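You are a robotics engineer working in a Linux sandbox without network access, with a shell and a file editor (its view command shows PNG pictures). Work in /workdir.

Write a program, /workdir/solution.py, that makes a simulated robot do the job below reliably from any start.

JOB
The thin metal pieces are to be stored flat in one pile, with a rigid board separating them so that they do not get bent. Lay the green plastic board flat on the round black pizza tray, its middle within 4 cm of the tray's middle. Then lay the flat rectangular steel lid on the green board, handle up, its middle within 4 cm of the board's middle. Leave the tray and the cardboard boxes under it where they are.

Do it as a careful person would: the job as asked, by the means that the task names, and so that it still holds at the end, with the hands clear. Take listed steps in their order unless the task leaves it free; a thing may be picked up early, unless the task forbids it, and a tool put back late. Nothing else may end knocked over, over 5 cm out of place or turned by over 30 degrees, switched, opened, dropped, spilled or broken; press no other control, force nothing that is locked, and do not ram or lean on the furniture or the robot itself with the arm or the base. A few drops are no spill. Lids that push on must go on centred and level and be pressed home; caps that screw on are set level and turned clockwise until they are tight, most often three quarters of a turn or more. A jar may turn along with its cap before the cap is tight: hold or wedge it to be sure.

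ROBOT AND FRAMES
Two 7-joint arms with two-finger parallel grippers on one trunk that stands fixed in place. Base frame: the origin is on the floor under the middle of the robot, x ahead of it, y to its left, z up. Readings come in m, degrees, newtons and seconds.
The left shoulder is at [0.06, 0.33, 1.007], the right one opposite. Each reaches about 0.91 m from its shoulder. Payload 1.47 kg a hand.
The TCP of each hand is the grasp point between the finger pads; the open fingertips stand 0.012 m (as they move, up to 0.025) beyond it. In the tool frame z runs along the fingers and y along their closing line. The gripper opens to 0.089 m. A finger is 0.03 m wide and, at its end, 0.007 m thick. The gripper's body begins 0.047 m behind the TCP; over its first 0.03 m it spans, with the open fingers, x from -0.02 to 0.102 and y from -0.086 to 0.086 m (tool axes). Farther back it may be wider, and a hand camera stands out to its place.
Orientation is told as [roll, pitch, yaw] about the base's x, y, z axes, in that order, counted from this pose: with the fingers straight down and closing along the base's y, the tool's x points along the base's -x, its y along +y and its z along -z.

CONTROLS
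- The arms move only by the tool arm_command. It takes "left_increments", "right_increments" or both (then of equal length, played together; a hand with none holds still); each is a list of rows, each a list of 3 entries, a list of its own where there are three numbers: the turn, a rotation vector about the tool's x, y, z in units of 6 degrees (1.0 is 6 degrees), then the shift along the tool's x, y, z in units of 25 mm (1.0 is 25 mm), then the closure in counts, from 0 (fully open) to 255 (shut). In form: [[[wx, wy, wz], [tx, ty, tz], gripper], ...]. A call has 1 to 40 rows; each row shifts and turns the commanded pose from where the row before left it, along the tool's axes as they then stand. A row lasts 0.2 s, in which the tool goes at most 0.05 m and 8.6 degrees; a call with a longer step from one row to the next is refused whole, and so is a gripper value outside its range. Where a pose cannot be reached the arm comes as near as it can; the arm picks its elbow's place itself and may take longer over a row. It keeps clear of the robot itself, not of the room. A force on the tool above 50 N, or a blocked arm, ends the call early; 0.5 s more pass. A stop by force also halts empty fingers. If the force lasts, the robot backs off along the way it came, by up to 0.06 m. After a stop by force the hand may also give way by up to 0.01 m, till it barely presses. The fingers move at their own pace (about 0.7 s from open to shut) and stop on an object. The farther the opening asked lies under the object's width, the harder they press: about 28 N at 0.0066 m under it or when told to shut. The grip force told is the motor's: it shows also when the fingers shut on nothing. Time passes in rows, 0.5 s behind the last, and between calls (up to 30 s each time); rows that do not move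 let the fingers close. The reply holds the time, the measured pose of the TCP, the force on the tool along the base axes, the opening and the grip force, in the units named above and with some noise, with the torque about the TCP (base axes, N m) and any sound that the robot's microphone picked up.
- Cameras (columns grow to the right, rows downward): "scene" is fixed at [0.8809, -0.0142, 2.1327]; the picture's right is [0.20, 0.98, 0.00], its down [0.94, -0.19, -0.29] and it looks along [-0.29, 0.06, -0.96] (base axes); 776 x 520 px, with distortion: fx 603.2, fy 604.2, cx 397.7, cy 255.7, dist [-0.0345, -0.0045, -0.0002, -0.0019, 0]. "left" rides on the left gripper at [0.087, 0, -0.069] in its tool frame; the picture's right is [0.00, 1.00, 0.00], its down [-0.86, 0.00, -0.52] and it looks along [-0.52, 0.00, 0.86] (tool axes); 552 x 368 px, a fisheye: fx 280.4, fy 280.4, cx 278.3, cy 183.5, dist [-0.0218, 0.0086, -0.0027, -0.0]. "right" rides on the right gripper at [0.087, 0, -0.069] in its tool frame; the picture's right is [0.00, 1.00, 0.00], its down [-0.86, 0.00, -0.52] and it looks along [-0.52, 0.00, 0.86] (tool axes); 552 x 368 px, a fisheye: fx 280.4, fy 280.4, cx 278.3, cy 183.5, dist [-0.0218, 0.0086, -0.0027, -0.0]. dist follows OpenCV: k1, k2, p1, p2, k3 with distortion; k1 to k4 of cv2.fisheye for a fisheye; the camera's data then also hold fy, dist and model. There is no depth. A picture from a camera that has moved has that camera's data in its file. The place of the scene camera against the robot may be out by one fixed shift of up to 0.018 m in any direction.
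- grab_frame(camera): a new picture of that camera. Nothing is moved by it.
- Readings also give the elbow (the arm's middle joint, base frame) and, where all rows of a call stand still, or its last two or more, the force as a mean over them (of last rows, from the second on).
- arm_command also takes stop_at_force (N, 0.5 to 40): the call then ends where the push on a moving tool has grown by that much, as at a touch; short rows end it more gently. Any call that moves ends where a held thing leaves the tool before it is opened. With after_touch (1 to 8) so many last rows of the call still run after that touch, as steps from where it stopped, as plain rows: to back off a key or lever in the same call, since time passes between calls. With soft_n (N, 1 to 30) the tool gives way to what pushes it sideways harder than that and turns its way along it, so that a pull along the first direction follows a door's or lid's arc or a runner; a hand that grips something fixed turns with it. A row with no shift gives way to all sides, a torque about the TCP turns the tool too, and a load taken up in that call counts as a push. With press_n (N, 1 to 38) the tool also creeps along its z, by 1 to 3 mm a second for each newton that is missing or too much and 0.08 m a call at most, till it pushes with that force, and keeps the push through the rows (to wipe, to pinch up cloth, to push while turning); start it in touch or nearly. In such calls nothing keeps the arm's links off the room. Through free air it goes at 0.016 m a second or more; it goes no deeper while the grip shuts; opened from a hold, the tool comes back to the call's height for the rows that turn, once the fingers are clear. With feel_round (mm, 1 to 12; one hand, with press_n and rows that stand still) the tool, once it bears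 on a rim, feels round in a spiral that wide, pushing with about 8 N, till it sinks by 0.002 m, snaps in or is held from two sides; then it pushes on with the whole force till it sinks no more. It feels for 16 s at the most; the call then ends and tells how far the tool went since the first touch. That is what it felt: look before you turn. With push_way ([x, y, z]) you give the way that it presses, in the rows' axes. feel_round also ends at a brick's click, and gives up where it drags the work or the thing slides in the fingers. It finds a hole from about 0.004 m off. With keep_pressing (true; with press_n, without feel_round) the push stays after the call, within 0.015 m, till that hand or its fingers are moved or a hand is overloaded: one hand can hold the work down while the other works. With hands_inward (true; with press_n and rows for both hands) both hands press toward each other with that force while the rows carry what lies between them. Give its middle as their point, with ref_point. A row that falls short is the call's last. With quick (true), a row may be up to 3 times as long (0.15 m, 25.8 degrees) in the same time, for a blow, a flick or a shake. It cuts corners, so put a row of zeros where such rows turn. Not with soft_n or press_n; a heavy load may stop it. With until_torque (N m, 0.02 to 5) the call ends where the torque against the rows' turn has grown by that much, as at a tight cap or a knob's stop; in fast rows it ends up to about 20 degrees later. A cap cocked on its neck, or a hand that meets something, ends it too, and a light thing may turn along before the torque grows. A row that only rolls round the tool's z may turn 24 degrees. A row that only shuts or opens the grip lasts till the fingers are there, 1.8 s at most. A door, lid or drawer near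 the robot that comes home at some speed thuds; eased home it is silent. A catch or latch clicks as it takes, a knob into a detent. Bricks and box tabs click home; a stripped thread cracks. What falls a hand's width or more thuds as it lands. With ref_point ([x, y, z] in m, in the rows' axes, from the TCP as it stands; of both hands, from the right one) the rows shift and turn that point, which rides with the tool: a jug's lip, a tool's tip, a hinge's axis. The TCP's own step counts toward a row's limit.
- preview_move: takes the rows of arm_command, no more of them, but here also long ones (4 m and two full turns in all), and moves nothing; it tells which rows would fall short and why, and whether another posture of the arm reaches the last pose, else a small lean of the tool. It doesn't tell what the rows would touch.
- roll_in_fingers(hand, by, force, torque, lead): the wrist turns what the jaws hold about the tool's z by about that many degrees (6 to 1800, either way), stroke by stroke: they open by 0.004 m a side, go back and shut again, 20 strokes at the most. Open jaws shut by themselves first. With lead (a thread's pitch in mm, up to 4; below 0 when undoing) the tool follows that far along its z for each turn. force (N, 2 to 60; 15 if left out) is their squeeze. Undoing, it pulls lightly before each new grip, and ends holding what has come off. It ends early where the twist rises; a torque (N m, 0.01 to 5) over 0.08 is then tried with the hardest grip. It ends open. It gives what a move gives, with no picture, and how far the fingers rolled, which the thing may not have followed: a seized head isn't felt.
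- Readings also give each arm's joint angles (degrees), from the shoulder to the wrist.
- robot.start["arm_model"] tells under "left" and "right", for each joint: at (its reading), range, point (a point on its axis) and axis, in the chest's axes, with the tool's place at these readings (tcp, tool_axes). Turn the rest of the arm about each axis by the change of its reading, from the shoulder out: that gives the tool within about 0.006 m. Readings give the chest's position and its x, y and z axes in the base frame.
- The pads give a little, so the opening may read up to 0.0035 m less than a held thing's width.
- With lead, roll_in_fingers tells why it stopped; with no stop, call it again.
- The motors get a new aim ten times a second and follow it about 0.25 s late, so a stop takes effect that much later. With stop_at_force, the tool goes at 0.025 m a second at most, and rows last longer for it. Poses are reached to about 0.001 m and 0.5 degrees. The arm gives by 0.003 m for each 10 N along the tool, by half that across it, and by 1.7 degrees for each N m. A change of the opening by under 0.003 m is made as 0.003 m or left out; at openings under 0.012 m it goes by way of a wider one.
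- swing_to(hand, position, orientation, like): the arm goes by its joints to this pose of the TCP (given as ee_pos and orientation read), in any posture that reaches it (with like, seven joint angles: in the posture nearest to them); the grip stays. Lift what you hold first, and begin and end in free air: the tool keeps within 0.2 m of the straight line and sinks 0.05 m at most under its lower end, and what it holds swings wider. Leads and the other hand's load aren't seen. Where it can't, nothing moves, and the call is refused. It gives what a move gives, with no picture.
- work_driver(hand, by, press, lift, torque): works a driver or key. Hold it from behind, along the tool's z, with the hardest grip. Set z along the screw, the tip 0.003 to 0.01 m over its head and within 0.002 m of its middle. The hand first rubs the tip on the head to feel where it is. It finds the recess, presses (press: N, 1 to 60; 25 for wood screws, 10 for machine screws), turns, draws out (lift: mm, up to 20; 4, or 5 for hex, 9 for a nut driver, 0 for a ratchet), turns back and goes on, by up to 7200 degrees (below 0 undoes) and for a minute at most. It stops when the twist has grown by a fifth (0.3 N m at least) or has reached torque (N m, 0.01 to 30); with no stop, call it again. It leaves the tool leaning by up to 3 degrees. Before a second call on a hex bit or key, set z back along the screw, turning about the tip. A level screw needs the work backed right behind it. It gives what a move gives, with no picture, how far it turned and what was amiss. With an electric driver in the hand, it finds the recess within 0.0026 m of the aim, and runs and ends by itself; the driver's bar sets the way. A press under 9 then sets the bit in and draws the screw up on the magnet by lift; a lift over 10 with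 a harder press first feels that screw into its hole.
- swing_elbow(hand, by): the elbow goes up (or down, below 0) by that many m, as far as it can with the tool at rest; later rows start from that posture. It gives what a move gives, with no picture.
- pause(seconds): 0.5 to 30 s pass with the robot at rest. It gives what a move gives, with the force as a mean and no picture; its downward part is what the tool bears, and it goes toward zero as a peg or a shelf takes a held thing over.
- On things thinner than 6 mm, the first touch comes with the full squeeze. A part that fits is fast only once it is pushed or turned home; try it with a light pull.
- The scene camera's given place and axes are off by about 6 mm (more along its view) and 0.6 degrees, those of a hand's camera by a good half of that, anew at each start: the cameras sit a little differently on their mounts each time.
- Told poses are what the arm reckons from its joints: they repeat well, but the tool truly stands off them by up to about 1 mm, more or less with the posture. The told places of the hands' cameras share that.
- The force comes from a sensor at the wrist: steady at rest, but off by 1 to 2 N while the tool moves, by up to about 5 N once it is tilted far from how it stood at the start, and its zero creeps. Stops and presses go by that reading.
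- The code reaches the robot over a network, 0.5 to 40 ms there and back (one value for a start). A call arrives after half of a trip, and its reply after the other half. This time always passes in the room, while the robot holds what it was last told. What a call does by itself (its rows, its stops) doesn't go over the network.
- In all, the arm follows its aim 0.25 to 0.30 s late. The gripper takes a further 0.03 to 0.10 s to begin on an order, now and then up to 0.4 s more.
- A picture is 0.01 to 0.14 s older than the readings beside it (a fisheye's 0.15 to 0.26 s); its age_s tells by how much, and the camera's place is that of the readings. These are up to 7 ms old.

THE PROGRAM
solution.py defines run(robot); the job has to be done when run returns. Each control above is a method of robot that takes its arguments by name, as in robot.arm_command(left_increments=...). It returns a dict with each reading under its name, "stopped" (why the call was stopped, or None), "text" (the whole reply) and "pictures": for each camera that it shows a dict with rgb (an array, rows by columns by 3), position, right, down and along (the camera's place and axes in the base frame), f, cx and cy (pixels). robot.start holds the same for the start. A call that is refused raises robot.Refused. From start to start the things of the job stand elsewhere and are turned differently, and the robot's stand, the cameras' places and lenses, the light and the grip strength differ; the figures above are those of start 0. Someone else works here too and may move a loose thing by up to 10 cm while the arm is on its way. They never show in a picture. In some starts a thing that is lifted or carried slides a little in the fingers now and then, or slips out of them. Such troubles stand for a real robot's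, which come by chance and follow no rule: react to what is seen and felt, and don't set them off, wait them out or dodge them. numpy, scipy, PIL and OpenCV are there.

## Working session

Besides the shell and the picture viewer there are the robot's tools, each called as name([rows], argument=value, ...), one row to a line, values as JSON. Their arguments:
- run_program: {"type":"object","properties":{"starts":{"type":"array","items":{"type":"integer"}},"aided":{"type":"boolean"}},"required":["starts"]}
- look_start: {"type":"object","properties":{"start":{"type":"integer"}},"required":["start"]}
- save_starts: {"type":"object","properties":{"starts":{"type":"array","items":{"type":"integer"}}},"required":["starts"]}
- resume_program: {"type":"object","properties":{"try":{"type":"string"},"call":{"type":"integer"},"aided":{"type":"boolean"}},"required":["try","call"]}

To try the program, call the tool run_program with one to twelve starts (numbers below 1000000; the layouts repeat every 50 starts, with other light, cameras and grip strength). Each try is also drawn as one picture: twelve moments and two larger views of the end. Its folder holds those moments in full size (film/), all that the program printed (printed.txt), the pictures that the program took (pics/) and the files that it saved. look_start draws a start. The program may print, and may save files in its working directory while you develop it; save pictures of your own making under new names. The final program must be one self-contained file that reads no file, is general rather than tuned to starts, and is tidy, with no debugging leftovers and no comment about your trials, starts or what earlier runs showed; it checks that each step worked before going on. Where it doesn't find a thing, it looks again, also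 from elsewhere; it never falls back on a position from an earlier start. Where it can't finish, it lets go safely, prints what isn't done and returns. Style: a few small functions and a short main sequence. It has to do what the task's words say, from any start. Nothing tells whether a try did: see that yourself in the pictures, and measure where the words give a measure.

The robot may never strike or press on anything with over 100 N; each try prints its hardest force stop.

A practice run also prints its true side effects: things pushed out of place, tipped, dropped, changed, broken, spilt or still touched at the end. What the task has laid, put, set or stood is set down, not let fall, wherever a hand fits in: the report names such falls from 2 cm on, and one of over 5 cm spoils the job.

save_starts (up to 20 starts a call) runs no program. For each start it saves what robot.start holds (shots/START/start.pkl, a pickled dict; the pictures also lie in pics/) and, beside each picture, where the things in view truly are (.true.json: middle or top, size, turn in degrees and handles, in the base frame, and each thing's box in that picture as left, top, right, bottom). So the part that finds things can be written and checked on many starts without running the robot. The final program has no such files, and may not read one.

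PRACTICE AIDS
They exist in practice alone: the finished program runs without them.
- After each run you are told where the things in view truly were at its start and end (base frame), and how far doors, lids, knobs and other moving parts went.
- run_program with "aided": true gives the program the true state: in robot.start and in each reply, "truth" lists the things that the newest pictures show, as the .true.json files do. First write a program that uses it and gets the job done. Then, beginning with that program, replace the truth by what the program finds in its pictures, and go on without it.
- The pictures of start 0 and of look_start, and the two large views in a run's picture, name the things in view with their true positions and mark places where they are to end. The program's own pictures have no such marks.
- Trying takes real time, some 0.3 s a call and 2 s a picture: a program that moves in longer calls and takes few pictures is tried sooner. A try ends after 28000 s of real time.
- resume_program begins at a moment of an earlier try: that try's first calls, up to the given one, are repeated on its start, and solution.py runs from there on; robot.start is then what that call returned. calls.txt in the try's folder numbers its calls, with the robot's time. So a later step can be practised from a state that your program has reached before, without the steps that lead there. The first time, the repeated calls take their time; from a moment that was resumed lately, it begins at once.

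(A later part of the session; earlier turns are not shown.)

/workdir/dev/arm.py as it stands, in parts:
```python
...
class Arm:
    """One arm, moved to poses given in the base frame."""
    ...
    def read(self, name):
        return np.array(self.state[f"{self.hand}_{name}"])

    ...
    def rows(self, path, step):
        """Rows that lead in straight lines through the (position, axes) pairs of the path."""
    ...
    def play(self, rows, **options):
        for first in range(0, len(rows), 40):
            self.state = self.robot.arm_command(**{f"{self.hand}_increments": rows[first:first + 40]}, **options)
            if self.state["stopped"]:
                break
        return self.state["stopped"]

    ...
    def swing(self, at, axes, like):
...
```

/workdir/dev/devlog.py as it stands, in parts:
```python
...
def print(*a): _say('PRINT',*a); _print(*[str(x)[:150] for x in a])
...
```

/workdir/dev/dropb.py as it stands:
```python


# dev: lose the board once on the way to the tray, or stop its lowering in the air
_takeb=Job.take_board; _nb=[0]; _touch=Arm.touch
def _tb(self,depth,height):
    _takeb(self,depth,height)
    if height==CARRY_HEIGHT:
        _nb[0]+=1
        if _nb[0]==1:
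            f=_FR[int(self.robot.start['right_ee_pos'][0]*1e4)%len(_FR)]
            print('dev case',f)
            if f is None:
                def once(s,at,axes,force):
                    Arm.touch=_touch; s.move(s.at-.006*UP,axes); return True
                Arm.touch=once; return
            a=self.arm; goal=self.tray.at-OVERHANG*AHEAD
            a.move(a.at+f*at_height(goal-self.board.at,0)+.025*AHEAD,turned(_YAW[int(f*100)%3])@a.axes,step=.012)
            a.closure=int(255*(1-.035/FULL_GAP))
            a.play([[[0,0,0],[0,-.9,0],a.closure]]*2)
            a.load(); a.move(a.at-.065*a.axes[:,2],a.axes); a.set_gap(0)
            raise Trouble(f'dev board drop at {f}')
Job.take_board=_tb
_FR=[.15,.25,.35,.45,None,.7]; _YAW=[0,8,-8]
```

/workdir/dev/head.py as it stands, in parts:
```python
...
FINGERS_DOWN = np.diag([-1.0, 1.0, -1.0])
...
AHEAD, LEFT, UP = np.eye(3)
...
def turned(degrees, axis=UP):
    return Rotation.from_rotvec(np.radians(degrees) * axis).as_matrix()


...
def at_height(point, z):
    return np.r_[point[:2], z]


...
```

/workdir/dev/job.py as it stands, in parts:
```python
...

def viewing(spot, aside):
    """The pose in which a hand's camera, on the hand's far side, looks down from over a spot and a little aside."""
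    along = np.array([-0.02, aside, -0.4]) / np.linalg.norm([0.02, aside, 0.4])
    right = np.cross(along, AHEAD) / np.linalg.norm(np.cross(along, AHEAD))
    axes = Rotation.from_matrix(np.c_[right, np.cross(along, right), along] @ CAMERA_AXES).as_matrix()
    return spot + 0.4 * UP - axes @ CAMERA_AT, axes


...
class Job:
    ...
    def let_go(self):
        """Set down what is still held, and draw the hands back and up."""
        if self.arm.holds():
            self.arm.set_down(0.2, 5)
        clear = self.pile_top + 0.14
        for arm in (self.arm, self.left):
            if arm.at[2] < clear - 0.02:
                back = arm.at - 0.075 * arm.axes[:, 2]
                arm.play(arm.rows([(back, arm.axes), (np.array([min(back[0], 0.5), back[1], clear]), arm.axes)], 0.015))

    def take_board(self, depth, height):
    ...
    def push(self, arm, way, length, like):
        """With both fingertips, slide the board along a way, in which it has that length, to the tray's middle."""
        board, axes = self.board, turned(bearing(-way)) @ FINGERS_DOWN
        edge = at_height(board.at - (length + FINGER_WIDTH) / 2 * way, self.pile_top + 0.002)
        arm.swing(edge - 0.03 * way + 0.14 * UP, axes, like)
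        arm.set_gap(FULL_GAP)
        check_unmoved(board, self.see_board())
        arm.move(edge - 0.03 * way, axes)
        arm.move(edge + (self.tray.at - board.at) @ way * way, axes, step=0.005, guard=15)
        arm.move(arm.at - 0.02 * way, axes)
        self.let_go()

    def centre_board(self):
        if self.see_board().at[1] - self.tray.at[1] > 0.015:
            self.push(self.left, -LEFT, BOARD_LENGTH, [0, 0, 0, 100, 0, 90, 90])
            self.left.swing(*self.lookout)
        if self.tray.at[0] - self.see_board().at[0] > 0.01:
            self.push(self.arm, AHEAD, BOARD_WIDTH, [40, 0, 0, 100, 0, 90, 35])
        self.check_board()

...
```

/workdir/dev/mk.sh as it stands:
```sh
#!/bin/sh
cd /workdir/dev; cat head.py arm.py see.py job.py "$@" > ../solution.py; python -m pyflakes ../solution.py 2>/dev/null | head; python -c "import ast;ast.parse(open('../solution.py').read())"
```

run_program(starts=[100,101,103,104,108,109], aided=true)

```text
start 100: the program ran to its end; ended at 226 s after 134 calls; force stops 0; side effects: none; picture: runs/028_start100/film.png
truly, at the start (base frame, m): prep board middle [0.68, 0.347, 0.989], turned 91.0 degrees; pizza tray middle [0.72, -0.01, 0.969], turned 90.0 degrees; pan lid middle [0.658, -0.373, 0.898], turned 25.0 degrees
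truly, at the end (base frame, m): prep board middle [0.723, -0.004, 0.986], turned 90.0 degrees; pizza tray middle [0.722, -0.01, 0.969], turned 90.0 degrees; pan lid middle [0.731, 0.003, 1.013], turned 0.0 degrees; pizza box middle [0.721, -0.01, 0.94], turned 90.0 degrees; pizza box middle [0.72, -0.01, 0.9], turned 90.0 degrees; small steel pan middle [0.688, 0.35, 0.93], turned 90.0 degrees; cup drawer middle [0.663, 0.07, 0.734], slid to 0.0 (shut 0.0, open 0.32)
truly, parts that move: cup drawer slides from 0 (shut) to 320 (open) mm: 0 at the start, 0 to 0 on the way, 0 at the end; label printer roll cover turns from 0 (shut) to 100 (open) degrees: 0 at the start, 0 to 0 on the way, 0 at the end; label printer print button slides from 0 (shut) to 4 (open) mm: -0 at the start, -0 to -0 on the way, -0 at the end; water urn heat dial turns from 180 (shut) to 0 (open) degrees: 180 at the start, 180 to 180 on the way, 180 at the end; water urn tap lever turns from 0 (shut) to 60 (open) degrees: 0 at the start, 0 to 0 on the way, 0 at the end; garnish drawer slides from 0 (shut) to 320 (open) mm: 0 at the start, 0 to 0 on the way, 0 at the end
dev case 0.25
Trouble: dev board drop at 0.25
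The board lies on the tray and the lid on the board.

start 101: the program ran to its end; ended at 207 s after 128 calls; force stops 0; side effects: none; picture: runs/028_start101/film.png
truly, at the start (base frame, m): prep board middle [0.681, 0.347, 0.989], turned 91.0 degrees; pizza tray middle [0.72, -0.01, 0.969], turned 90.0 degrees; pan lid middle [0.727, -0.386, 0.898], turned 9.0 degrees; pizza box middle [0.72, -0.01, 0.94], turned 90.0 degrees
truly, at the end (base frame, m): prep board middle [0.718, -0.009, 0.986], turned 90.0 degrees; pizza tray middle [0.721, -0.01, 0.969], turned 90.0 degrees; pan lid middle [0.718, -0.007, 1.013], turned -1.0 degrees; pizza box middle [0.721, -0.01, 0.94], turned 90.0 degrees; pizza box middle [0.72, -0.01, 0.9], turned 90.0 degrees; small steel pan middle [0.688, 0.35, 0.93], turned 90.0 degrees; cup drawer middle [0.663, 0.07, 0.734], slid to 0.0 (shut 0.0, open 0.32)
truly, parts that move: cup drawer slides from 0 (shut) to 320 (open) mm: 0 at the start, 0 to 0 on the way, 0 at the end; label printer roll cover turns from 0 (shut) to 100 (open) degrees: 0 at the start, 0 to 0 on the way, 0 at the end; label printer print button slides from 0 (shut) to 4 (open) mm: -0 at the start, -0 to -0 on the way, -0 at the end; water urn tap lever turns from 0 (shut) to 60 (open) degrees: 0 at the start, 0 to 0 on the way, 0 at the end; water urn heat dial turns from 180 (shut) to 0 (open) degrees: 180 at the start, 180 to 180 on the way, 180 at the end; garnish drawer slides from 0 (shut) to 320 (open) mm: 0 at the start, 0 to 0 on the way, 0 at the end
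dev case None
Trouble: the right hand did not get to [ 0.638 -0.399  1.064]: stopped in row 4 (right hand): the held thing left the tool; the commanded pose is now 
The board lies on the tray and the lid on the board.

start 103: the program ran to its end; ended at 91 s after 85 calls; force stops 0; side effects: none; picture: runs/028_start103/film.png
truly, at the start (base frame, m): prep board middle [0.681, 0.247, 0.989], turned 91.0 degrees; pizza tray middle [0.72, -0.11, 0.969], turned 90.0 degrees; pan lid middle [0.658, -0.378, 0.898], turned 89.0 degrees
truly, at the end (base frame, m): prep board middle [0.661, 0.01, 0.988], turned 98.0 degrees; pizza tray middle [0.72, -0.11, 0.969], turned 90.0 degrees; pan lid middle [0.658, -0.378, 0.898], turned 89.0 degrees; pizza box middle [0.72, -0.11, 0.94], turned 90.0 degrees; pizza box middle [0.72, -0.11, 0.9], turned 90.0 degrees; small steel pan middle [0.688, 0.25, 0.93], turned 90.0 degrees
truly, parts that move: label printer print button slides from 0 (shut) to 4 (open) mm: -0 at the start, -0 to -0 on the way, -0 at the end; cup drawer slides from 0 (shut) to 320 (open) mm: 0 at the start, 0 to 0 on the way, 0 at the end; label printer roll cover turns from 0 (shut) to 100 (open) degrees: 0 at the start, 0 to 0 on the way, 0 at the end; label scale tare button slides from 0 (shut) to 2 (open) mm: -0 at the start, -0 to -0 on the way, -0 at the end; ramekin drawer slides from 0 (shut) to 320 (open) mm: 0 at the start, 0 to 0 on the way, 0 at the end
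dev case 0.7
Trouble: dev board drop at 0.7
Trouble: the left arm cannot swing to [0.665 0.228 1.14 ]: it found no way there; nothing moved
Trouble: the left arm cannot swing to [0.665 0.229 1.14 ]: it found no way there; nothing moved
Trouble: the left arm cannot swing to [0.665 0.229 1.14 ]: it found no way there; nothing moved
Trouble: the left arm cannot swing to [0.665 0.229 1.14 ]: it found no way there; nothing moved
Trouble: the left arm cannot swing to [0.665 0.228 1.14 ]: it found no way there; nothing moved
Trouble: the left arm cannot swing to [0.665 0.228 1.14 ]: it found no way there; nothing moved
Trouble: the left arm cannot swing to [0.665 0.229 1.14 ]: it found no way there; nothing moved
Trouble: the left arm cannot swing to [0.665 0.228 1.14 ]: it found no way there; nothing moved
Trouble: the left arm cannot swing to [0.665 0.229 1.14 ]: it found no way there; nothing moved
Trouble: the left arm cannot swing to [0.665 0.229 1.14 ]: it found no way there; nothing moved
Trouble: the left arm cannot swing to [0.665 0.228 1.14 ]: it found no way there; nothing moved
Trouble: the left arm cannot swing to [0.665 0.228 1.14 ]: it found no way there; nothing moved
Not done: push it to the tray's middle; lay the lid on the board; check the pile

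start 104: the program ran to its end; ended at 236 s after 146 calls; force stops 0; side effects: none; picture: runs/028_start104/film.png
truly, at the start (base frame, m): prep board middle [0.581, 0.297, 0.989], turned 91.0 degrees; pizza tray middle [0.62, -0.06, 0.969], turned 90.0 degrees; pan lid middle [0.613, -0.417, 0.898], turned 11.0 degrees; pizza box middle [0.62, -0.06, 0.94], turned 90.0 degrees; pizza box middle [0.62, -0.06, 0.9], turned 90.0 degrees
truly, at the end (base frame, m): prep board middle [0.622, -0.06, 0.986], turned 90.0 degrees; pizza tray middle [0.621, -0.062, 0.969], turned 90.0 degrees; pan lid middle [0.627, -0.064, 1.013], turned -1.0 degrees; pizza box middle [0.621, -0.061, 0.94], turned 90.0 degrees; pizza box middle [0.62, -0.06, 0.9], turned 90.0 degrees; small steel pan middle [0.588, 0.298, 0.93], turned 90.0 degrees; cup drawer middle [0.563, 0.02, 0.734], slid to 0.0 (shut 0.0, open 0.32); water urn tap lever middle [0.765, -0.37, 1.053], turned to 0.0 degrees (shut 0.0, open 60.0)
truly, parts that move: label printer print button slides from 0 (shut) to 4 (open) mm: -0 at the start, -0 to -0 on the way, -0 at the end; cup drawer slides from 0 (shut) to 320 (open) mm: 0 at the start, 0 to 0 on the way, 0 at the end; label printer roll cover turns from 0 (shut) to 100 (open) degrees: 0 at the start, 0 to 0 on the way, 0 at the end; label scale tare button slides from 0 (shut) to 2 (open) mm: -0 at the start, -0 to -0 on the way, -0 at the end; ramekin drawer slides from 0 (shut) to 320 (open) mm: 0 at the start, 0 to 0 on the way, 0 at the end; water urn heat dial turns from 180 (shut) to 0 (open) degrees: 180 at the start, 180 to 180 on the way, 180 at the end; water urn tap lever turns from 0 (shut) to 60 (open) degrees: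 0 at the start, 0 to 0 on the way, 0 at the end; garnish drawer slides from 0 (shut) to 320 (open) mm: 0 at the start, 0 to 0 on the way, 0 at the end
dev case 0.35
Trouble: dev board drop at 0.35
Trouble: the right hand did not get to [ 0.542 -0.448  1.064]: stopped in row 6 (right hand): the held thing left the tool; the commanded pose is now 
Trouble: the right hand did not get to [ 0.542 -0.448  1.064]: stopped in row 7 (right hand): the held thing left the tool; the commanded pose is now 
The board lies on the tray and the lid on the board.

start 108: the program ran to its end; ended at 173 s after 100 calls; force stops 0; side effects: none; picture: runs/028_start108/film.png
truly, at the start (base frame, m): prep board middle [0.631, 0.347, 0.989], turned 91.0 degrees; pizza tray middle [0.67, -0.01, 0.969], turned 90.0 degrees; pan lid middle [0.573, -0.375, 0.898], turned 16.0 degrees; pizza box middle [0.67, -0.01, 0.94], turned 90.0 degrees; pizza box middle [0.67, -0.01, 0.9], turned 90.0 degrees
truly, at the end (base frame, m): prep board middle [0.675, -0.01, 0.986], turned 90.0 degrees; pizza tray middle [0.671, -0.012, 0.969], turned 90.0 degrees; pan lid middle [0.684, -0.015, 1.013], turned 1.0 degrees; pizza box middle [0.671, -0.011, 0.94], turned 90.0 degrees; pizza box middle [0.67, -0.01, 0.9], turned 90.0 degrees; small steel pan middle [0.638, 0.348, 0.93], turned 90.0 degrees; cup drawer middle [0.613, 0.07, 0.734], slid to 0.0 (shut 0.0, open 0.32); water urn tap lever middle [0.815, -0.32, 1.053], turned to 0.0 degrees (shut 0.0, open 60.0)
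truly, parts that move: cup drawer slides from 0 (shut) to 320 (open) mm: 0 at the start, 0 to 0 on the way, 0 at the end; label printer roll cover turns from 0 (shut) to 100 (open) degrees: 0 at the start, 0 to 0 on the way, 0 at the end; label printer print button slides from 0 (shut) to 4 (open) mm: -0 at the start, -0 to -0 on the way, -0 at the end; label scale tare button slides from 0 (shut) to 2 (open) mm: -0 at the start, -0 to -0 on the way, -0 at the end; ramekin drawer slides from 0 (shut) to 320 (open) mm: 0 at the start, 0 to 0 on the way, 0 at the end; water urn heat dial turns from 180 (shut) to 0 (open) degrees: 180 at the start, 180 to 180 on the way, 180 at the end; water urn tap lever turns from 0 (shut) to 60 (open) degrees: 0 at the start, 0 to 0 on the way, 0 at the end; garnish drawer slides from 0 (shut) to 320 (open) mm: 0 at the start, 0 to 0 on the way, 0 at the end
dev case 0.35
Trouble: dev board drop at 0.35
The board lies on the tray and the lid on the board.

start 109: the program ran to its end; ended at 167 s after 96 calls; force stops 0; side effects: none; picture: runs/028_start109/film.png
truly, at the start (base frame, m): prep board middle [0.631, 0.347, 0.989], turned 91.0 degrees; pizza tray middle [0.67, -0.01, 0.969], turned 90.0 degrees; pan lid middle [0.61, -0.4, 0.898], turned 14.0 degrees; pizza box middle [0.67, -0.01, 0.94], turned 90.0 degrees; pizza box middle [0.67, -0.01, 0.9], turned 90.0 degrees
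truly, at the end (base frame, m): prep board middle [0.671, -0.008, 0.986], turned 90.0 degrees; pizza tray middle [0.671, -0.012, 0.969], turned 90.0 degrees; pan lid middle [0.675, -0.007, 1.013], turned -1.0 degrees; pizza box middle [0.671, -0.011, 0.94], turned 90.0 degrees; pizza box middle [0.67, -0.01, 0.9], turned 90.0 degrees; small steel pan middle [0.638, 0.349, 0.93], turned 90.0 degrees; cup drawer middle [0.613, 0.07, 0.734], slid to 0.0 (shut 0.0, open 0.32)
truly, parts that move: cup drawer slides from 0 (shut) to 320 (open) mm: 0 at the start, 0 to 0 on the way, 0 at the end; label printer print button slides from 0 (shut) to 4 (open) mm: -0 at the start, -0 to -0 on the way, -0 at the end; label printer roll cover turns from 0 (shut) to 100 (open) degrees: 0 at the start, 0 to 0 on the way, 0 at the end; label scale tare button slides from 0 (shut) to 2 (open) mm: -0 at the start, -0 to -0 on the way, -0 at the end; water urn heat dial turns from 180 (shut) to 0 (open) degrees: 180 at the start, 180 to 180 on the way, 180 at the end; water urn tap lever turns from 0 (shut) to 60 (open) degrees: 0 at the start, 0 to 0 on the way, 0 at the end; garnish drawer slides from 0 (shut) to 320 (open) mm: 0 at the start, 0 to 0 on the way, 0 at the end
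dev case 0.7
Trouble: the right hand did not get to [0.46  0.039 0.99 ]: out of reach
The board lies on the tray and the lid on the board.
```

```bash
cd /workdir; f() { sed 's/ M \[[^]]*\]//' | cut -c1-175; }; grep -n "PRINT" runs/028_start103/log.txt | head -3; sed -n 44,60p runs/028_start103/log.txt | f; echo; grep -n -A22 "PRINT Trouble" runs/028_start109/log.txt | f | head -30; echo;  grep -n -A18 "dev case" runs/028_start101/log.txt | f | tail -13
```

```text
42:PRINT dev case 0.7
48:PRINT Trouble: dev board drop at 0.7
54:PRINT Trouble: the left arm cannot swing to [0.665 0.228 1.14 ]: it found no way there; nothing moved
   arm_c 65.2 r [0.571, -0.004, 0.9907] F [-4.0, -2.8, 5.8] gap 0.0336 0.0 q [44, 10, -1, 132, -142, 59, 68]  
   pause 66.3 r [0.5712, -0.0038, 0.9907] F [-3.5, -2.4, 5.7] gap 0.0336 0.0 q [44, 10, -1, 132, -142, 59, 68]  
   arm_c 68.3 r [0.5059, -0.0163, 0.9827] F [-2.2, -0.7, -1.3] gap 0.0347 0.0 q [46, 2, 2, 144, -137, 64, 68]  
   arm_c 69.2 r [0.5061, -0.0172, 0.9826] F [-2.2, -0.6, -1.3] gap 0.0 22.6 q [46, 2, 2, 144, -137, 64, 68]  
PRINT Trouble: dev board drop at 0.7
   pause 70.3 r [0.5061, -0.0172, 0.9826] F [-2.4, -0.6, -1.2] gap 0.0 22.7 q [46, 2, 2, 144, -137, 64, 68]  
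   arm_c 74.2 r [0.4324, -0.031, 1.1379] F [-2.1, -0.6, -1.3] gap 0.0 22.7 q [50, -29, 3, 148, -117, 49, 40]  
      see#14 left board 0.99 [0.665, 0.014, 0.987] yaw -81 tilt 0 err [4, 4, -10] 1.3 true [0.661, 0.01, 0.988] tilt 0
      see#15 left board 0.99 [0.665, 0.013, 0.986] yaw -81 tilt 0 err [4, 3, -11] 1.3 true [0.661, 0.01, 0.988] tilt 0
   REFUSED swing_to it found no way there; nothing moved
PRINT Trouble: the left arm cannot swing to [0.665 0.228 1.14 ]: it found no way there; nothing moved
   pause 75.9 r [0.4322, -0.0309, 1.1374] F [-2.1, -0.5, -1.3] gap 0.0 22.5 q [50, -29, 3, 148, -117, 49, 40]  
      see#16 left board 0.99 [0.665, 0.014, 0.986] yaw -81 tilt 0 err [4, 4, -11] 1.3 true [0.661, 0.01, 0.988] tilt 0
   REFUSED swing_to it found no way there; nothing moved
PRINT Trouble: the left arm cannot swing to [0.665 0.229 1.14 ]: it found no way there; nothing moved
   pause 77.2 r [0.4322, -0.0309, 1.1374] F [-2.2, -0.6, -1.3] gap 0.0 22.8 q [50, -29, 3, 148, -117, 49, 40]  
      see#17 left board 0.99 [0.665, 0.014, 0.986] yaw -81 tilt 0 err [4, 4, -11] 1.3 true [0.661, 0.01, 0.988] tilt 0

47:PRINT Trouble: the right hand did not get to [0.46  0.039 0.99 ]: out of reach
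48-   arm_c 75.9 r [0.3919, 0.0048, 1.1372] F [0.0, 1.0, 1.0] gap 0.0348 0.1 q [44, -33, 8, 149, -132, 34, 52]  
49-      see#14 left board 0.99 [0.608, 0.113, 0.993] yaw -81 tilt 0 err [1, 2, -4] 0.2 true [0.607, 0.111, 0.988] tilt 0
50-      see#15 left board 0.99 [0.608, 0.113, 0.993] yaw -81 tilt 0 err [1, 2, -4] 0.1 true [0.607, 0.111, 0.988] tilt 0
51-   swing 79.2 l [0.6079, 0.3288, 1.1389] F [-0.1, 0.5, 0.0] gap 0.0889 0.0 q [-41, 58, 112, 60, -70, 123, -58]  
52-   arm_c 80.0 l [0.6078, 0.3281, 1.1392] F [-0.1, 0.2, -0.1] gap 0.0889 0.0 q [-41, 58, 112, 60, -70, 123, -58]  
53-      see#16 left board 0.55 [0.61, 0.111, 0.993] yaw -81 tilt 0 err [3, 0, -4] -0.3 true [0.607, 0.111, 0.988] tilt 0
54-   arm_c 82.1 l [0.6076, 0.3276, 0.9985] F [0.1, 0.0, 0.0] gap 0.0889 0.0 q [-54, 74, 111, 89, -74, 110, -50]  
55-   arm_c 88.8 l [0.6086, 0.1765, 0.9989] F [-0.6, 3.5, 0.7] gap 0.0889 0.0 q [-35, 71, 107, 82, -72, 109, -37]  
56-   arm_c 89.7 l [0.6082, 0.1963, 0.9987] F [0.2, 0.4, 0.1] gap 0.0889 0.0 q [-38, 71, 107, 84, -72, 108, -38]  
57-   arm_c 93.3 l [0.5, 0.1967, 1.1371] F [0.1, 0.4, 0.1] gap 0.0889 0.0 q [-44, 61, 123, 86, -59, 120, -30]  
58-   swing 96.2 l [0.5305, 0.2578, 1.3132] F [1.0, 0.0, -2.1] gap 0.0889 0.1 q [-8, -12, 11, 82, 10, 80, 7]  
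59-      see#17 left board 0.99 [0.589, -0.008, 0.989] yaw -90 tilt 0 err [4, 1, -6] 0.4 true [0.585, -0.009, 0.986] tilt 0
60-   swing 99.8 r [0.4192, -0.0073, 1.139] F [0.0, 0.0, -0.3] gap 0.0348 0.1 q [43, 3, -1, 85, 0, 92, 42]  
61-   arm_c 101.0 r [0.4186, -0.0085, 1.1386] F [0.2, -0.2, 0.1] gap 0.0889 0.1 q [43, 2, -1, 86, 0, 92, 42]  
62-      see#18 left board 0.99 [0.589, -0.01, 0.989] yaw -90 tilt 0 err [4, -1, -6] 0.4 true [0.585, -0.009, 0.986] tilt 0
63-   arm_c 103.0 r [0.4188, -0.0076, 0.9989] F [0.0, 0.0, 0.7] gap 0.0889 0.0 q [42, 1, 0, 110, 0, 68, 42]  
64-   arm_c 108.1 r [0.531, -0.0085, 0.999] F [-2.7, 0.4, 0.1] gap 0.0889 0.0 q [36, 19, -2, 88, 1, 74, 34]  
65-   arm_c 109.0 r [0.511, -0.0087, 0.9989] F [0.3, -0.3, 0.4] gap 0.0889 0.3 q [37, 15, -2, 92, 1, 72, 35]  
66-   arm_c 111.5 r [0.5005, -0.0077, 1.1363] F [0.1, 0.0, -0.2] gap 0.0889 0.0 q [37, 17, -1, 67, 0, 96, 36]  
67-      see#19 left board 0.99 [0.673, -0.008, 0.991] yaw -90 tilt 0 err [2, 0, -4] 0.3 true [0.671, -0.008, 0.986] tilt 0
68-      see#20 left board 0.98 [0.673, -0.008, 0.99] yaw -90 tilt 0 err [2, 0, -5] 0.2 true [0.671, -0.008, 0.986] tilt 0
69-   arm_c 112.8 r [0.5007, -0.0078, 1.1364] F [0.3, -0.2, 0.0] gap 0.0889 0.0 q [37, 18, -1, 67, 0, 96, 36]  

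48-   arm_c 76.1 r [0.532, -0.0398, 1.0206] F [-1.3, 1.6, -9.2] gap 0.018 28.0 q [40, -4, -1, 144, -151, 53, 72]  
49-   pause 77.3 r [0.5318, -0.0398, 1.0202] F [-1.1, 1.4, -9.7] gap 0.018 27.8 q [40, -4, -1, 144, -152, 53, 72]  
50-   arm_c 78.2 r [0.5323, -0.039, 1.0216] F [-0.8, 2.0, -6.3] gap 0.0328 2.5 q [40, -4, -1, 143, -151, 52, 72]  
51-   pause 79.4 r [0.5322, -0.0392, 1.0211] F [-0.8, 1.8, -6.6] gap 0.0328 2.6 q [40, -4, -1, 144, -151, 52, 72]  
52-   arm_c 80.1 r [0.532, -0.0396, 1.0166] F [-1.5, 0.6, -6.2] gap 0.0328 2.7 q [40, -4, -1, 144, -152, 53, 72]  
53-   pause 81.3 r [0.532, -0.0399, 1.016] F [-1.7, 1.4, -6.2] gap 0.0328 3.5 q [40, -4, -1, 144, -152, 53, 72]  
54-   arm_c 82.0 r [0.5322, -0.0393, 1.0105] F [-1.5, 0.5, -6.4] gap 0.0328 2.9 q [40, -3, -1, 144, -152, 54, 73]  
55-   pause 83.2 r [0.5323, -0.0395, 1.0113] F [-1.1, 1.8, -6.7] gap 0.0328 3.3 q [40, -3, -1, 144, -152, 54, 73]  
56-   arm_c 84.0 r [0.5323, -0.0398, 1.0059] F [-1.4, 1.0, -6.1] gap 0.0328 2.7 q [40, -2, -1, 144, -152, 55, 73]  
57-   pause 85.1 r [0.5323, -0.0397, 1.0062] F [-1.2, 0.8, -6.2] gap 0.0328 3.1 q [40, -2, -1, 144, -152, 55, 73]  
58-   arm_c 85.9 r [0.5321, -0.0394, 1.0015] F [-1.2, 1.2, -6.1] gap 0.0328 3.2 q [40, -2, -1, 144, -152, 56, 74]  
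59-   pause 87.0 r [0.5321, -0.0394, 1.0014] F [-1.4, 1.3, -6.1] gap 0.0328 2.8 q [40, -2, -1, 144, -152, 56, 74]  
60-   arm_c 87.8 r [0.5321, -0.0397, 0.9962] F [-1.0, 1.4, -6.5] gap 0.0328 3.0 q [40, -1, 0, 144, -152, 56, 74]  
```

View /workdir/runs/028_start103/film.png

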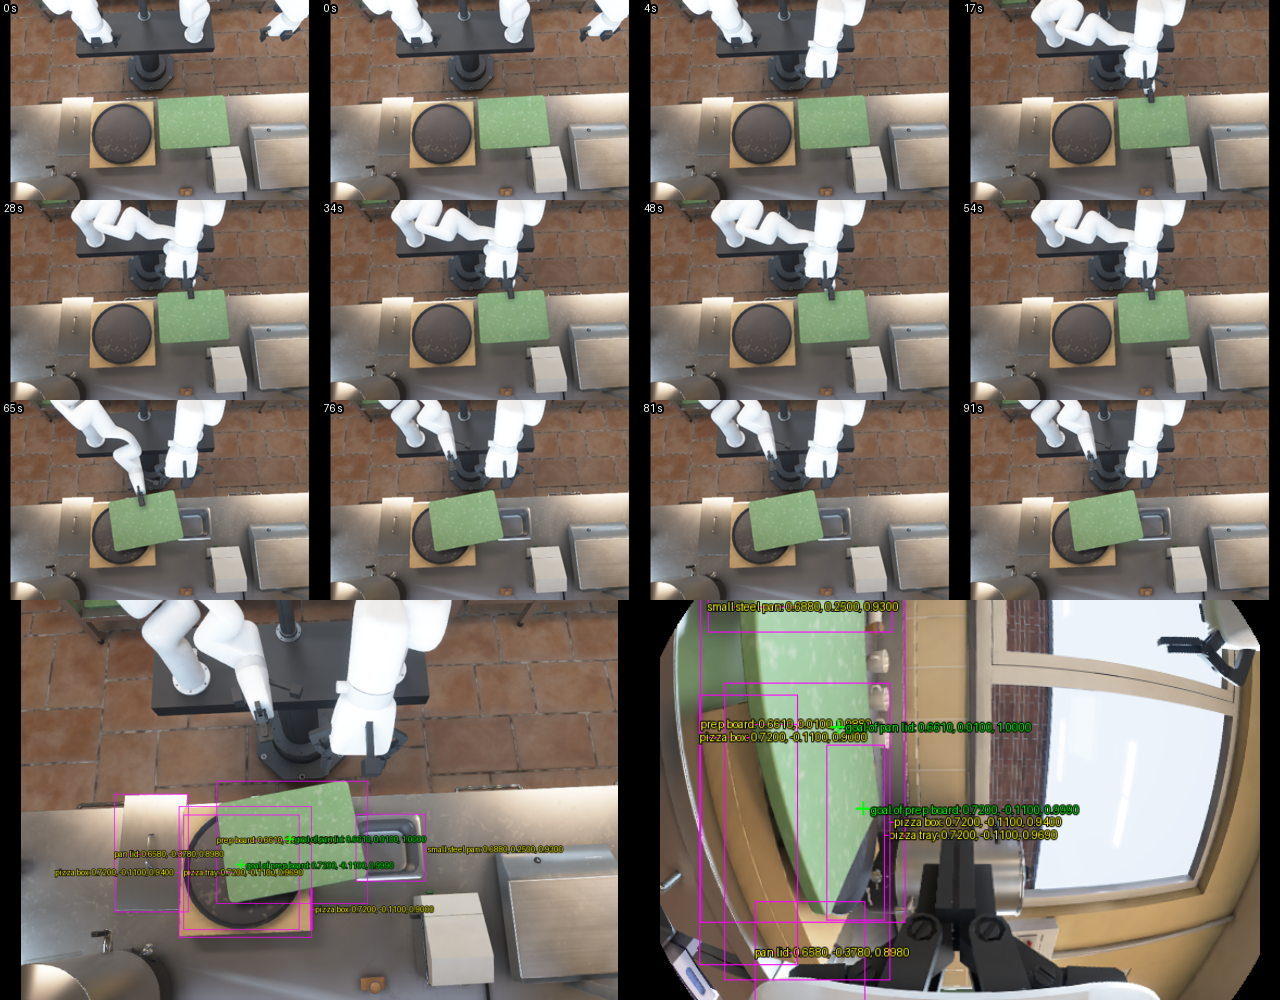

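```bash
cd /workdir; grep -n "74.2\|75.9" runs/028_start103/calls.txt; cd dev; cat > p1.py <<'E'


def run(robot):
    L=Arm(robot,'left'); q=lambda: [round(x) for x in L.read('joint angles')]
    print(L.at,q(),[ (j['range']) for j in robot.start.get('arm_model',{}).get('left',{}).get('joints',[])] if 0 else '')
    ax=turned(90)@FINGERS_DOWN
    for at in ([.665,.228,1.14],[.665,.228,1.08],[.665,.228,1.0],[.55,.228,1.14],[.5,.228,1.14]):
        r=robot.preview_move(left_increments=L.rows([(np.array(at),ax)],.1)[:40]); print(at,r['text'][:260])
    for at in ([.665,.228,1.14],[.665,.228,1.08],[.6,.228,1.14],[.5,.228,1.14]):
        try:
            L.swing(np.array(at),ax,[0,0,0,100,0,90,90]); print(at,'ok',q()); break
        except Trouble as t: print(t)
    for at in ([.665,.228,1.14],[.665,.228,1.08],[.665,.228,1.0],[.665,.08,1.0]):
        r=robot.preview_move(left_increments=L.rows([(np.array(at),ax)],.1)[:40]); print(at,r['text'][:200])
E
./mk.sh p1.py
```

```text
48:48 74.2 s arm_command
51:51 75.9 s pause
52:52 75.9 s grab_frame
```

resume_program(try="028_start103", call=48, aided=true)

```text
start 103: the program ran to its end; ended at 77 s after 11 calls; force stops 0; side effects: none; picture: runs/029_start103/film.png
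truly, at the start (base frame, m): prep board middle [0.681, 0.247, 0.989], turned 91.0 degrees; pizza tray middle [0.72, -0.11, 0.969], turned 90.0 degrees; pan lid middle [0.658, -0.378, 0.898], turned 89.0 degrees
truly, at the end (base frame, m): prep board middle [0.661, 0.01, 0.988], turned 98.0 degrees; pizza tray middle [0.72, -0.11, 0.969], turned 90.0 degrees; pan lid middle [0.658, -0.378, 0.898], turned 89.0 degrees; small steel pan middle [0.688, 0.25, 0.93], turned 90.0 degrees; label printer print button middle [0.803, 0.35, 0.955], slid to -0.0 (shut 0.0, open 0.004); label printer roll cover middle [0.922, 0.314, 0.955], turned to 0.0 degrees (shut 0.0, open 100.0); pizza box middle [0.72, -0.11, 0.94], turned 90.0 degrees; pizza box middle [0.72, -0.11, 0.9], turned 90.0 degrees; rubber stamp middle [1.02, 0.2, 0.919], turned 90.0 degrees; cup drawer middle [0.663, -0.03, 0.734], slid to 0.0 (shut 0.0, open 0.32); label scale tare button middle [0.736, 0.64, 0.944], slid to -0.0 (shut 0.0, open 0.002)
truly, parts that move: label printer print button slides from 0 (shut) to 4 (open) mm: -0 at the start, -0 to -0 on the way, -0 at the end; cup drawer slides from 0 (shut) to 320 (open) mm: 0 at the start, 0 to 0 on the way, 0 at the end; label printer roll cover turns from 0 (shut) to 100 (open) degrees: 0 at the start, 0 to 0 on the way, 0 at the end; label scale tare button slides from 0 (shut) to 2 (open) mm: -0 at the start, -0 to -0 on the way, -0 at the end; ramekin drawer slides from 0 (shut) to 320 (open) mm: 0 at the start, 0 to 0 on the way, 0 at the end
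[0.5801 0.1527 1.3152] [0, 4, 21, 65, -3, 82, 23] 
[0.665, 0.228, 1.14] left hand would fall short: row 4 (row 4: the arm is stretched; short by 0.032 m and 15.0 degrees; no clear posture reaches the last pose from here; it does with the tool turned by [0.0, -15.0, 0.0] degrees about the base axes)
[0.665, 0.228, 1.08] every row is in reach
[0.665, 0.228, 1.0] every row is in reach
[0.55, 0.228, 1.14] every row is in reach
[0.5, 0.228, 1.14] every row is in reach
the left arm cannot swing to [0.665 0.228 1.14 ]: it found no way there; nothing moved
[0.665, 0.228, 1.08] ok [-23, 54, 86, 50, -58, 109, -58]
[0.665, 0.228, 1.14] left hand would fall short: row 1 (row 1: the arm is stretched; short by 0.019 m and 0.0 degrees; no clear posture reaches the last pose from here; it does with the tool turned by [0.0, -15.0, 0.0] de
[0.665, 0.228, 1.08] every row is in reach
[0.665, 0.228, 1.0] every row is in reach
[0.665, 0.08, 1.0] every row is in reach
```

```bash
cd /workdir/dev; python - <<'E'
def sub(path, *pairs):
    s=open(path).read()
    for old,new in pairs:
        assert s.count(old)==1,(path,old)
        s=s.replace(old,new)
    open(path,'w').write(s)
sub('job.py',
("        arm.swing(edge - 0.03 * way + 0.14 * UP, axes, like)\n","        arm.swing(within_reach(edge - 0.03 * way + 0.14 * UP), axes, like)\n"),
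("[0, 0, 0, 100, 0, 90, 90]","[10, 20, 0, 70, 0, 90, -80]"),
("                arm.play(arm.rows([(back, arm.axes), (np.array([min(back[0], 0.5), back[1], clear]), arm.axes)], 0.015))\n",
 "                arm.play(arm.rows([(back, arm.axes), (within_reach(at_height(back, clear)), arm.axes)], 0.015))\n"),
('''def viewing(spot, aside):''','''def within_reach(point):
    """A raised hand cannot go as far out as a low one."""
    return np.minimum(point, [0.5, np.inf, np.inf])


def viewing(spot, aside):'''))
E
sed -i 's/_FR=\[.15,.25,.35,.45,None,.7\]/_FR=[.15,.85,.45,.55,.38,.7]/' dropb.py
./mk.sh dropb.py devlog.py; awk 'length>120{print FILENAME": "FNR": "length}' head.py arm.py see.py job.py
```

```text
(no output)
```

run_program(starts=[100,101,103,110,111,112], aided=true)

```text
start 100: the program ran to its end; ended at 168 s after 96 calls; force stops 0; side effects: none; picture: runs/030_start100/film.png
truly, at the start (base frame, m): prep board middle [0.68, 0.347, 0.989], turned 91.0 degrees; pizza tray middle [0.72, -0.01, 0.969], turned 90.0 degrees; pan lid middle [0.658, -0.373, 0.898], turned 25.0 degrees
truly, at the end (base frame, m): prep board middle [0.724, -0.018, 0.986], turned 90.0 degrees; pizza tray middle [0.721, -0.011, 0.969], turned 90.0 degrees; pan lid middle [0.73, -0.017, 1.013], turned -1.0 degrees; pizza box middle [0.721, -0.01, 0.94], turned 90.0 degrees; pizza box middle [0.72, -0.01, 0.9], turned 90.0 degrees; small steel pan middle [0.688, 0.35, 0.93], turned 90.0 degrees; cup drawer middle [0.663, 0.07, 0.734], slid to 0.0 (shut 0.0, open 0.32)
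truly, parts that move: cup drawer slides from 0 (shut) to 320 (open) mm: 0 at the start, 0 to 0 on the way, 0 at the end; label printer roll cover turns from 0 (shut) to 100 (open) degrees: 0 at the start, 0 to 0 on the way, 0 at the end; label printer print button slides from 0 (shut) to 4 (open) mm: -0 at the start, -0 to -0 on the way, -0 at the end; water urn tap lever turns from 0 (shut) to 60 (open) degrees: 0 at the start, 0 to 0 on the way, 0 at the end; water urn heat dial turns from 180 (shut) to 0 (open) degrees: 180 at the start, 180 to 180 on the way, 180 at the end; garnish drawer slides from 0 (shut) to 320 (open) mm: 0 at the start, 0 to 0 on the way, 0 at the end
dev case 0.85
Trouble: the right hand did not get to [ 0.51  -0.016  0.997]: out of reach
The board lies on the tray and the lid on the board.

start 101: the program ran to its end; ended at 176 s after 100 calls; force stops 0; side effects: none; picture: runs/030_start101/film.png
truly, at the start (base frame, m): prep board middle [0.681, 0.347, 0.989], turned 91.0 degrees; pizza tray middle [0.72, -0.01, 0.969], turned 90.0 degrees; pan lid middle [0.727, -0.386, 0.898], turned 9.0 degrees; pizza box middle [0.72, -0.01, 0.94], turned 90.0 degrees
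truly, at the end (base frame, m): prep board middle [0.719, -0.012, 0.986], turned 90.0 degrees; pizza tray middle [0.721, -0.012, 0.969], turned 90.0 degrees; pan lid middle [0.718, -0.01, 1.013], turned -1.0 degrees; pizza box middle [0.72, -0.011, 0.94], turned 90.0 degrees; pizza box middle [0.72, -0.01, 0.9], turned 90.0 degrees; small steel pan middle [0.688, 0.349, 0.93], turned 90.0 degrees; cup drawer middle [0.663, 0.07, 0.734], slid to 0.0 (shut 0.0, open 0.32)
truly, parts that move: cup drawer slides from 0 (shut) to 320 (open) mm: 0 at the start, 0 to 0 on the way, 0 at the end; label printer roll cover turns from 0 (shut) to 100 (open) degrees: 0 at the start, 0 to 0 on the way, 0 at the end; label printer print button slides from 0 (shut) to 4 (open) mm: -0 at the start, -0 to -0 on the way, -0 at the end; label scale tare button slides from 0 (shut) to 2 (open) mm: -0 at the start, -0 to -0 on the way, -0 at the end; ramekin drawer slides from 0 (shut) to 320 (open) mm: 0 at the start, 0 to 0 on the way, 0 at the end; water urn heat dial turns from 180 (shut) to 0 (open) degrees: 180 at the start, 180 to 180 on the way, 180 at the end; water urn tap lever turns from 0 (shut) to 60 (open) degrees: 0 at the start, 0 to 0 on the way, 0 at the end; garnish drawer slides from 0 (shut) to 320 (open) mm: 0 at the start, 0 to 0 on the way, 0 at the end
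dev case 0.38
Trouble: dev board drop at 0.38
The board lies on the tray and the lid on the board.

start 103: the program ran to its end; ended at 192 s after 119 calls; force stops 0; side effects: none; picture: runs/030_start103/film.png
truly, at the start (base frame, m): prep board middle [0.681, 0.247, 0.989], turned 91.0 degrees; pizza tray middle [0.72, -0.11, 0.969], turned 90.0 degrees; pan lid middle [0.658, -0.378, 0.898], turned 89.0 degrees
truly, at the end (base frame, m): prep board middle [0.725, -0.104, 0.986], turned 90.0 degrees; pizza tray middle [0.721, -0.112, 0.969], turned 90.0 degrees; pan lid middle [0.733, -0.102, 1.013], turned -179.0 degrees; pizza box middle [0.721, -0.111, 0.94], turned 90.0 degrees; pizza box middle [0.72, -0.11, 0.9], turned 90.0 degrees; small steel pan middle [0.688, 0.252, 0.93], turned 90.0 degrees; cup drawer middle [0.663, -0.03, 0.734], slid to 0.0 (shut 0.0, open 0.32)
truly, parts that move: label printer print button slides from 0 (shut) to 4 (open) mm: -0 at the start, -0 to -0 on the way, -0 at the end; cup drawer slides from 0 (shut) to 320 (open) mm: 0 at the start, 0 to 0 on the way, 0 at the end; label printer roll cover turns from 0 (shut) to 100 (open) degrees: 0 at the start, 0 to 0 on the way, 0 at the end; label scale tare button slides from 0 (shut) to 2 (open) mm: -0 at the start, -0 to -0 on the way, -0 at the end; ramekin drawer slides from 0 (shut) to 320 (open) mm: 0 at the start, 0 to 0 on the way, 0 at the end; water urn heat dial turns from 180 (shut) to 0 (open) degrees: 180 at the start, 180 to 180 on the way, 180 at the end; water urn tap lever turns from 0 (shut) to 60 (open) degrees: 0 at the start, 0 to 0 on the way, 0 at the end; garnish drawer slides from 0 (shut) to 320 (open) mm: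 0 at the start, 0 to 0 on the way, 0 at the end
dev case 0.7
Trouble: dev board drop at 0.7
Trouble: the fingers closed to 0.0000 m, not to 0.008 m
The board lies on the tray and the lid on the board.

start 110: the program ran to its end; ended at 162 s after 97 calls; force stops 0; side effects: none; picture: runs/030_start110/film.png
truly, at the start (base frame, m): prep board middle [0.581, 0.347, 0.989], turned 91.0 degrees; pizza tray middle [0.62, -0.01, 0.969], turned 90.0 degrees; pan lid middle [0.558, -0.303, 0.898], turned -90.0 degrees; pizza box middle [0.62, -0.01, 0.94], turned 90.0 degrees; label scale tare button middle [0.636, 0.74, 0.944], slid to -0.0 (shut 0.0, open 0.002); pizza box middle [0.62, -0.01, 0.9], turned 90.0 degrees
truly, at the end (base frame, m): prep board middle [0.62, -0.013, 0.986], turned 90.0 degrees; pizza tray middle [0.617, -0.056, 0.969], turned 96.0 degrees; pan lid middle [0.625, -0.02, 1.013], turned -179.0 degrees; pizza box middle [0.621, -0.011, 0.94], turned 90.0 degrees; pizza box middle [0.62, -0.011, 0.9], turned 90.0 degrees; water urn tap lever middle [0.765, -0.32, 1.053], turned to 0.0 degrees (shut 0.0, open 60.0); small steel pan middle [0.588, 0.349, 0.93], turned 90.0 degrees; cup drawer middle [0.563, 0.07, 0.734], slid to 0.0 (shut 0.0, open 0.32); water urn heat dial middle [0.812, -0.26, 0.931], turned to 180.0 degrees (shut 180.0, open 0.0)
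truly, parts that move: label scale tare button slides from 0 (shut) to 2 (open) mm: -0 at the start, -0 to -0 on the way, -0 at the end; cup drawer slides from 0 (shut) to 320 (open) mm: 0 at the start, 0 to 0 on the way, 0 at the end; label printer print button slides from 0 (shut) to 4 (open) mm: -0 at the start, -0 to -0 on the way, -0 at the end; label printer roll cover turns from 0 (shut) to 100 (open) degrees: 0 at the start, 0 to 0 on the way, 0 at the end; ramekin drawer slides from 0 (shut) to 320 (open) mm: 0 at the start, 0 to 0 on the way, 0 at the end; water urn heat dial turns from 180 (shut) to 0 (open) degrees: 180 at the start, 180 to 180 on the way, 180 at the end; water urn tap lever turns from 0 (shut) to 60 (open) degrees: 0 at the start, 0 to 0 on the way, 0 at the end; garnish drawer slides from 0 (shut) to 320 (open) mm: 0 at the start, 0 to 0 on the way, 0 at the end
dev case 0.45
Trouble: the right hand did not get to [0.412 0.133 0.992]: out of reach
The board lies on the tray and the lid on the board.

start 111: the program ran to its end; ended at 125 s after 120 calls; force stops 0; side effects: none; picture: runs/030_start111/film.png
truly, at the start (base frame, m): prep board middle [0.63, 0.347, 0.989], turned 91.0 degrees; pizza tray middle [0.67, -0.01, 0.969], turned 90.0 degrees; pan lid middle [0.616, -0.383, 0.898], turned -8.0 degrees; pizza box middle [0.67, -0.01, 0.94], turned 90.0 degrees; pizza box middle [0.67, -0.01, 0.9], turned 90.0 degrees; label scale tare button middle [0.686, 0.74, 0.944], slid to -0.0 (shut 0.0, open 0.002)
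truly, at the end (base frame, m): prep board middle [0.628, 0.197, 0.988], turned 82.0 degrees; pizza tray middle [0.67, -0.01, 0.969], turned 90.0 degrees; pan lid middle [0.616, -0.383, 0.898], turned -8.0 degrees; small steel pan middle [0.638, 0.35, 0.93], turned 90.0 degrees; label printer print button middle [0.753, 0.45, 0.955], slid to -0.0 (shut 0.0, open 0.004); pizza box middle [0.67, -0.01, 0.94], turned 90.0 degrees; label scale tare button middle [0.686, 0.74, 0.944], slid to -0.0 (shut 0.0, open 0.002); pizza box middle [0.67, -0.01, 0.9], turned 90.0 degrees; label printer roll cover middle [0.871, 0.415, 0.955], turned to 0.0 degrees (shut 0.0, open 100.0); label roll middle [0.885, 0.456, 0.929], turned -90.0 degrees
truly, parts that move: label scale tare button slides from 0 (shut) to 2 (open) mm: -0 at the start, -0 to -0 on the way, -0 at the end; cup drawer slides from 0 (shut) to 320 (open) mm: 0 at the start, 0 to 0 on the way, 0 at the end; label printer print button slides from 0 (shut) to 4 (open) mm: -0 at the start, -0 to -0 on the way, -0 at the end; label printer roll cover turns from 0 (shut) to 100 (open) degrees: 0 at the start, 0 to 0 on the way, 0 at the end
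dev case 0.38
Trouble: dev board drop at 0.38
Trouble: the board has moved
Trouble: the board has moved
Trouble: the board has moved
Trouble: the board has moved
Trouble: the board has moved
Trouble: the board has moved
Trouble: the board has moved
Trouble: the board has moved
Trouble: the board has moved
Trouble: the board has moved
Trouble: the board has moved
Trouble: the board has moved
Not done: push it to the tray's middle; lay the lid on the board; check the pile

start 112: the program ran to its end; ended at 169 s after 100 calls; force stops 0; side effects: none; picture: runs/030_start112/film.png
truly, at the start (base frame, m): prep board middle [0.63, 0.297, 0.989], turned 91.0 degrees; pizza tray middle [0.67, -0.06, 0.969], turned 90.0 degrees; pan lid middle [0.556, -0.419, 0.898], turned 175.0 degrees; pizza box middle [0.67, -0.06, 0.94], turned 90.0 degrees; small steel pan middle [0.638, 0.3, 0.93], turned 90.0 degrees; pizza box middle [0.67, -0.06, 0.9], turned 90.0 degrees
truly, at the end (base frame, m): prep board middle [0.673, -0.061, 0.986], turned 90.0 degrees; pizza tray middle [0.671, -0.062, 0.969], turned 90.0 degrees; pan lid middle [0.677, -0.07, 1.013], turned -179.0 degrees; pizza box middle [0.67, -0.061, 0.94], turned 90.0 degrees; pizza box middle [0.67, -0.06, 0.9], turned 90.0 degrees; small steel pan middle [0.638, 0.299, 0.93], turned 90.0 degrees; cup drawer middle [0.613, 0.02, 0.734], slid to 0.0 (shut 0.0, open 0.32); water urn tap lever middle [0.815, -0.37, 1.053], turned to 0.0 degrees (shut 0.0, open 60.0)
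truly, parts that move: label printer print button slides from 0 (shut) to 4 (open) mm: -0 at the start, -0 to -0 on the way, -0 at the end; cup drawer slides from 0 (shut) to 320 (open) mm: 0 at the start, 0 to 0 on the way, 0 at the end; label printer roll cover turns from 0 (shut) to 100 (open) degrees: 0 at the start, 0 to 0 on the way, 0 at the end; label scale tare button slides from 0 (shut) to 2 (open) mm: -0 at the start, -0 to -0 on the way, -0 at the end; ramekin drawer slides from 0 (shut) to 320 (open) mm: 0 at the start, 0 to 0 on the way, 0 at the end; water urn heat dial turns from 180 (shut) to 0 (open) degrees: 180 at the start, 180 to 180 on the way, 180 at the end; water urn tap lever turns from 0 (shut) to 60 (open) degrees: 0 at the start, 0 to 0 on the way, 0 at the end; garnish drawer slides from 0 (shut) to 320 (open) mm: 0 at the start, 0 to 0 on the way, 0 at the end
dev case 0.45
Trouble: dev board drop at 0.45
The board lies on the tray and the lid on the board.
```

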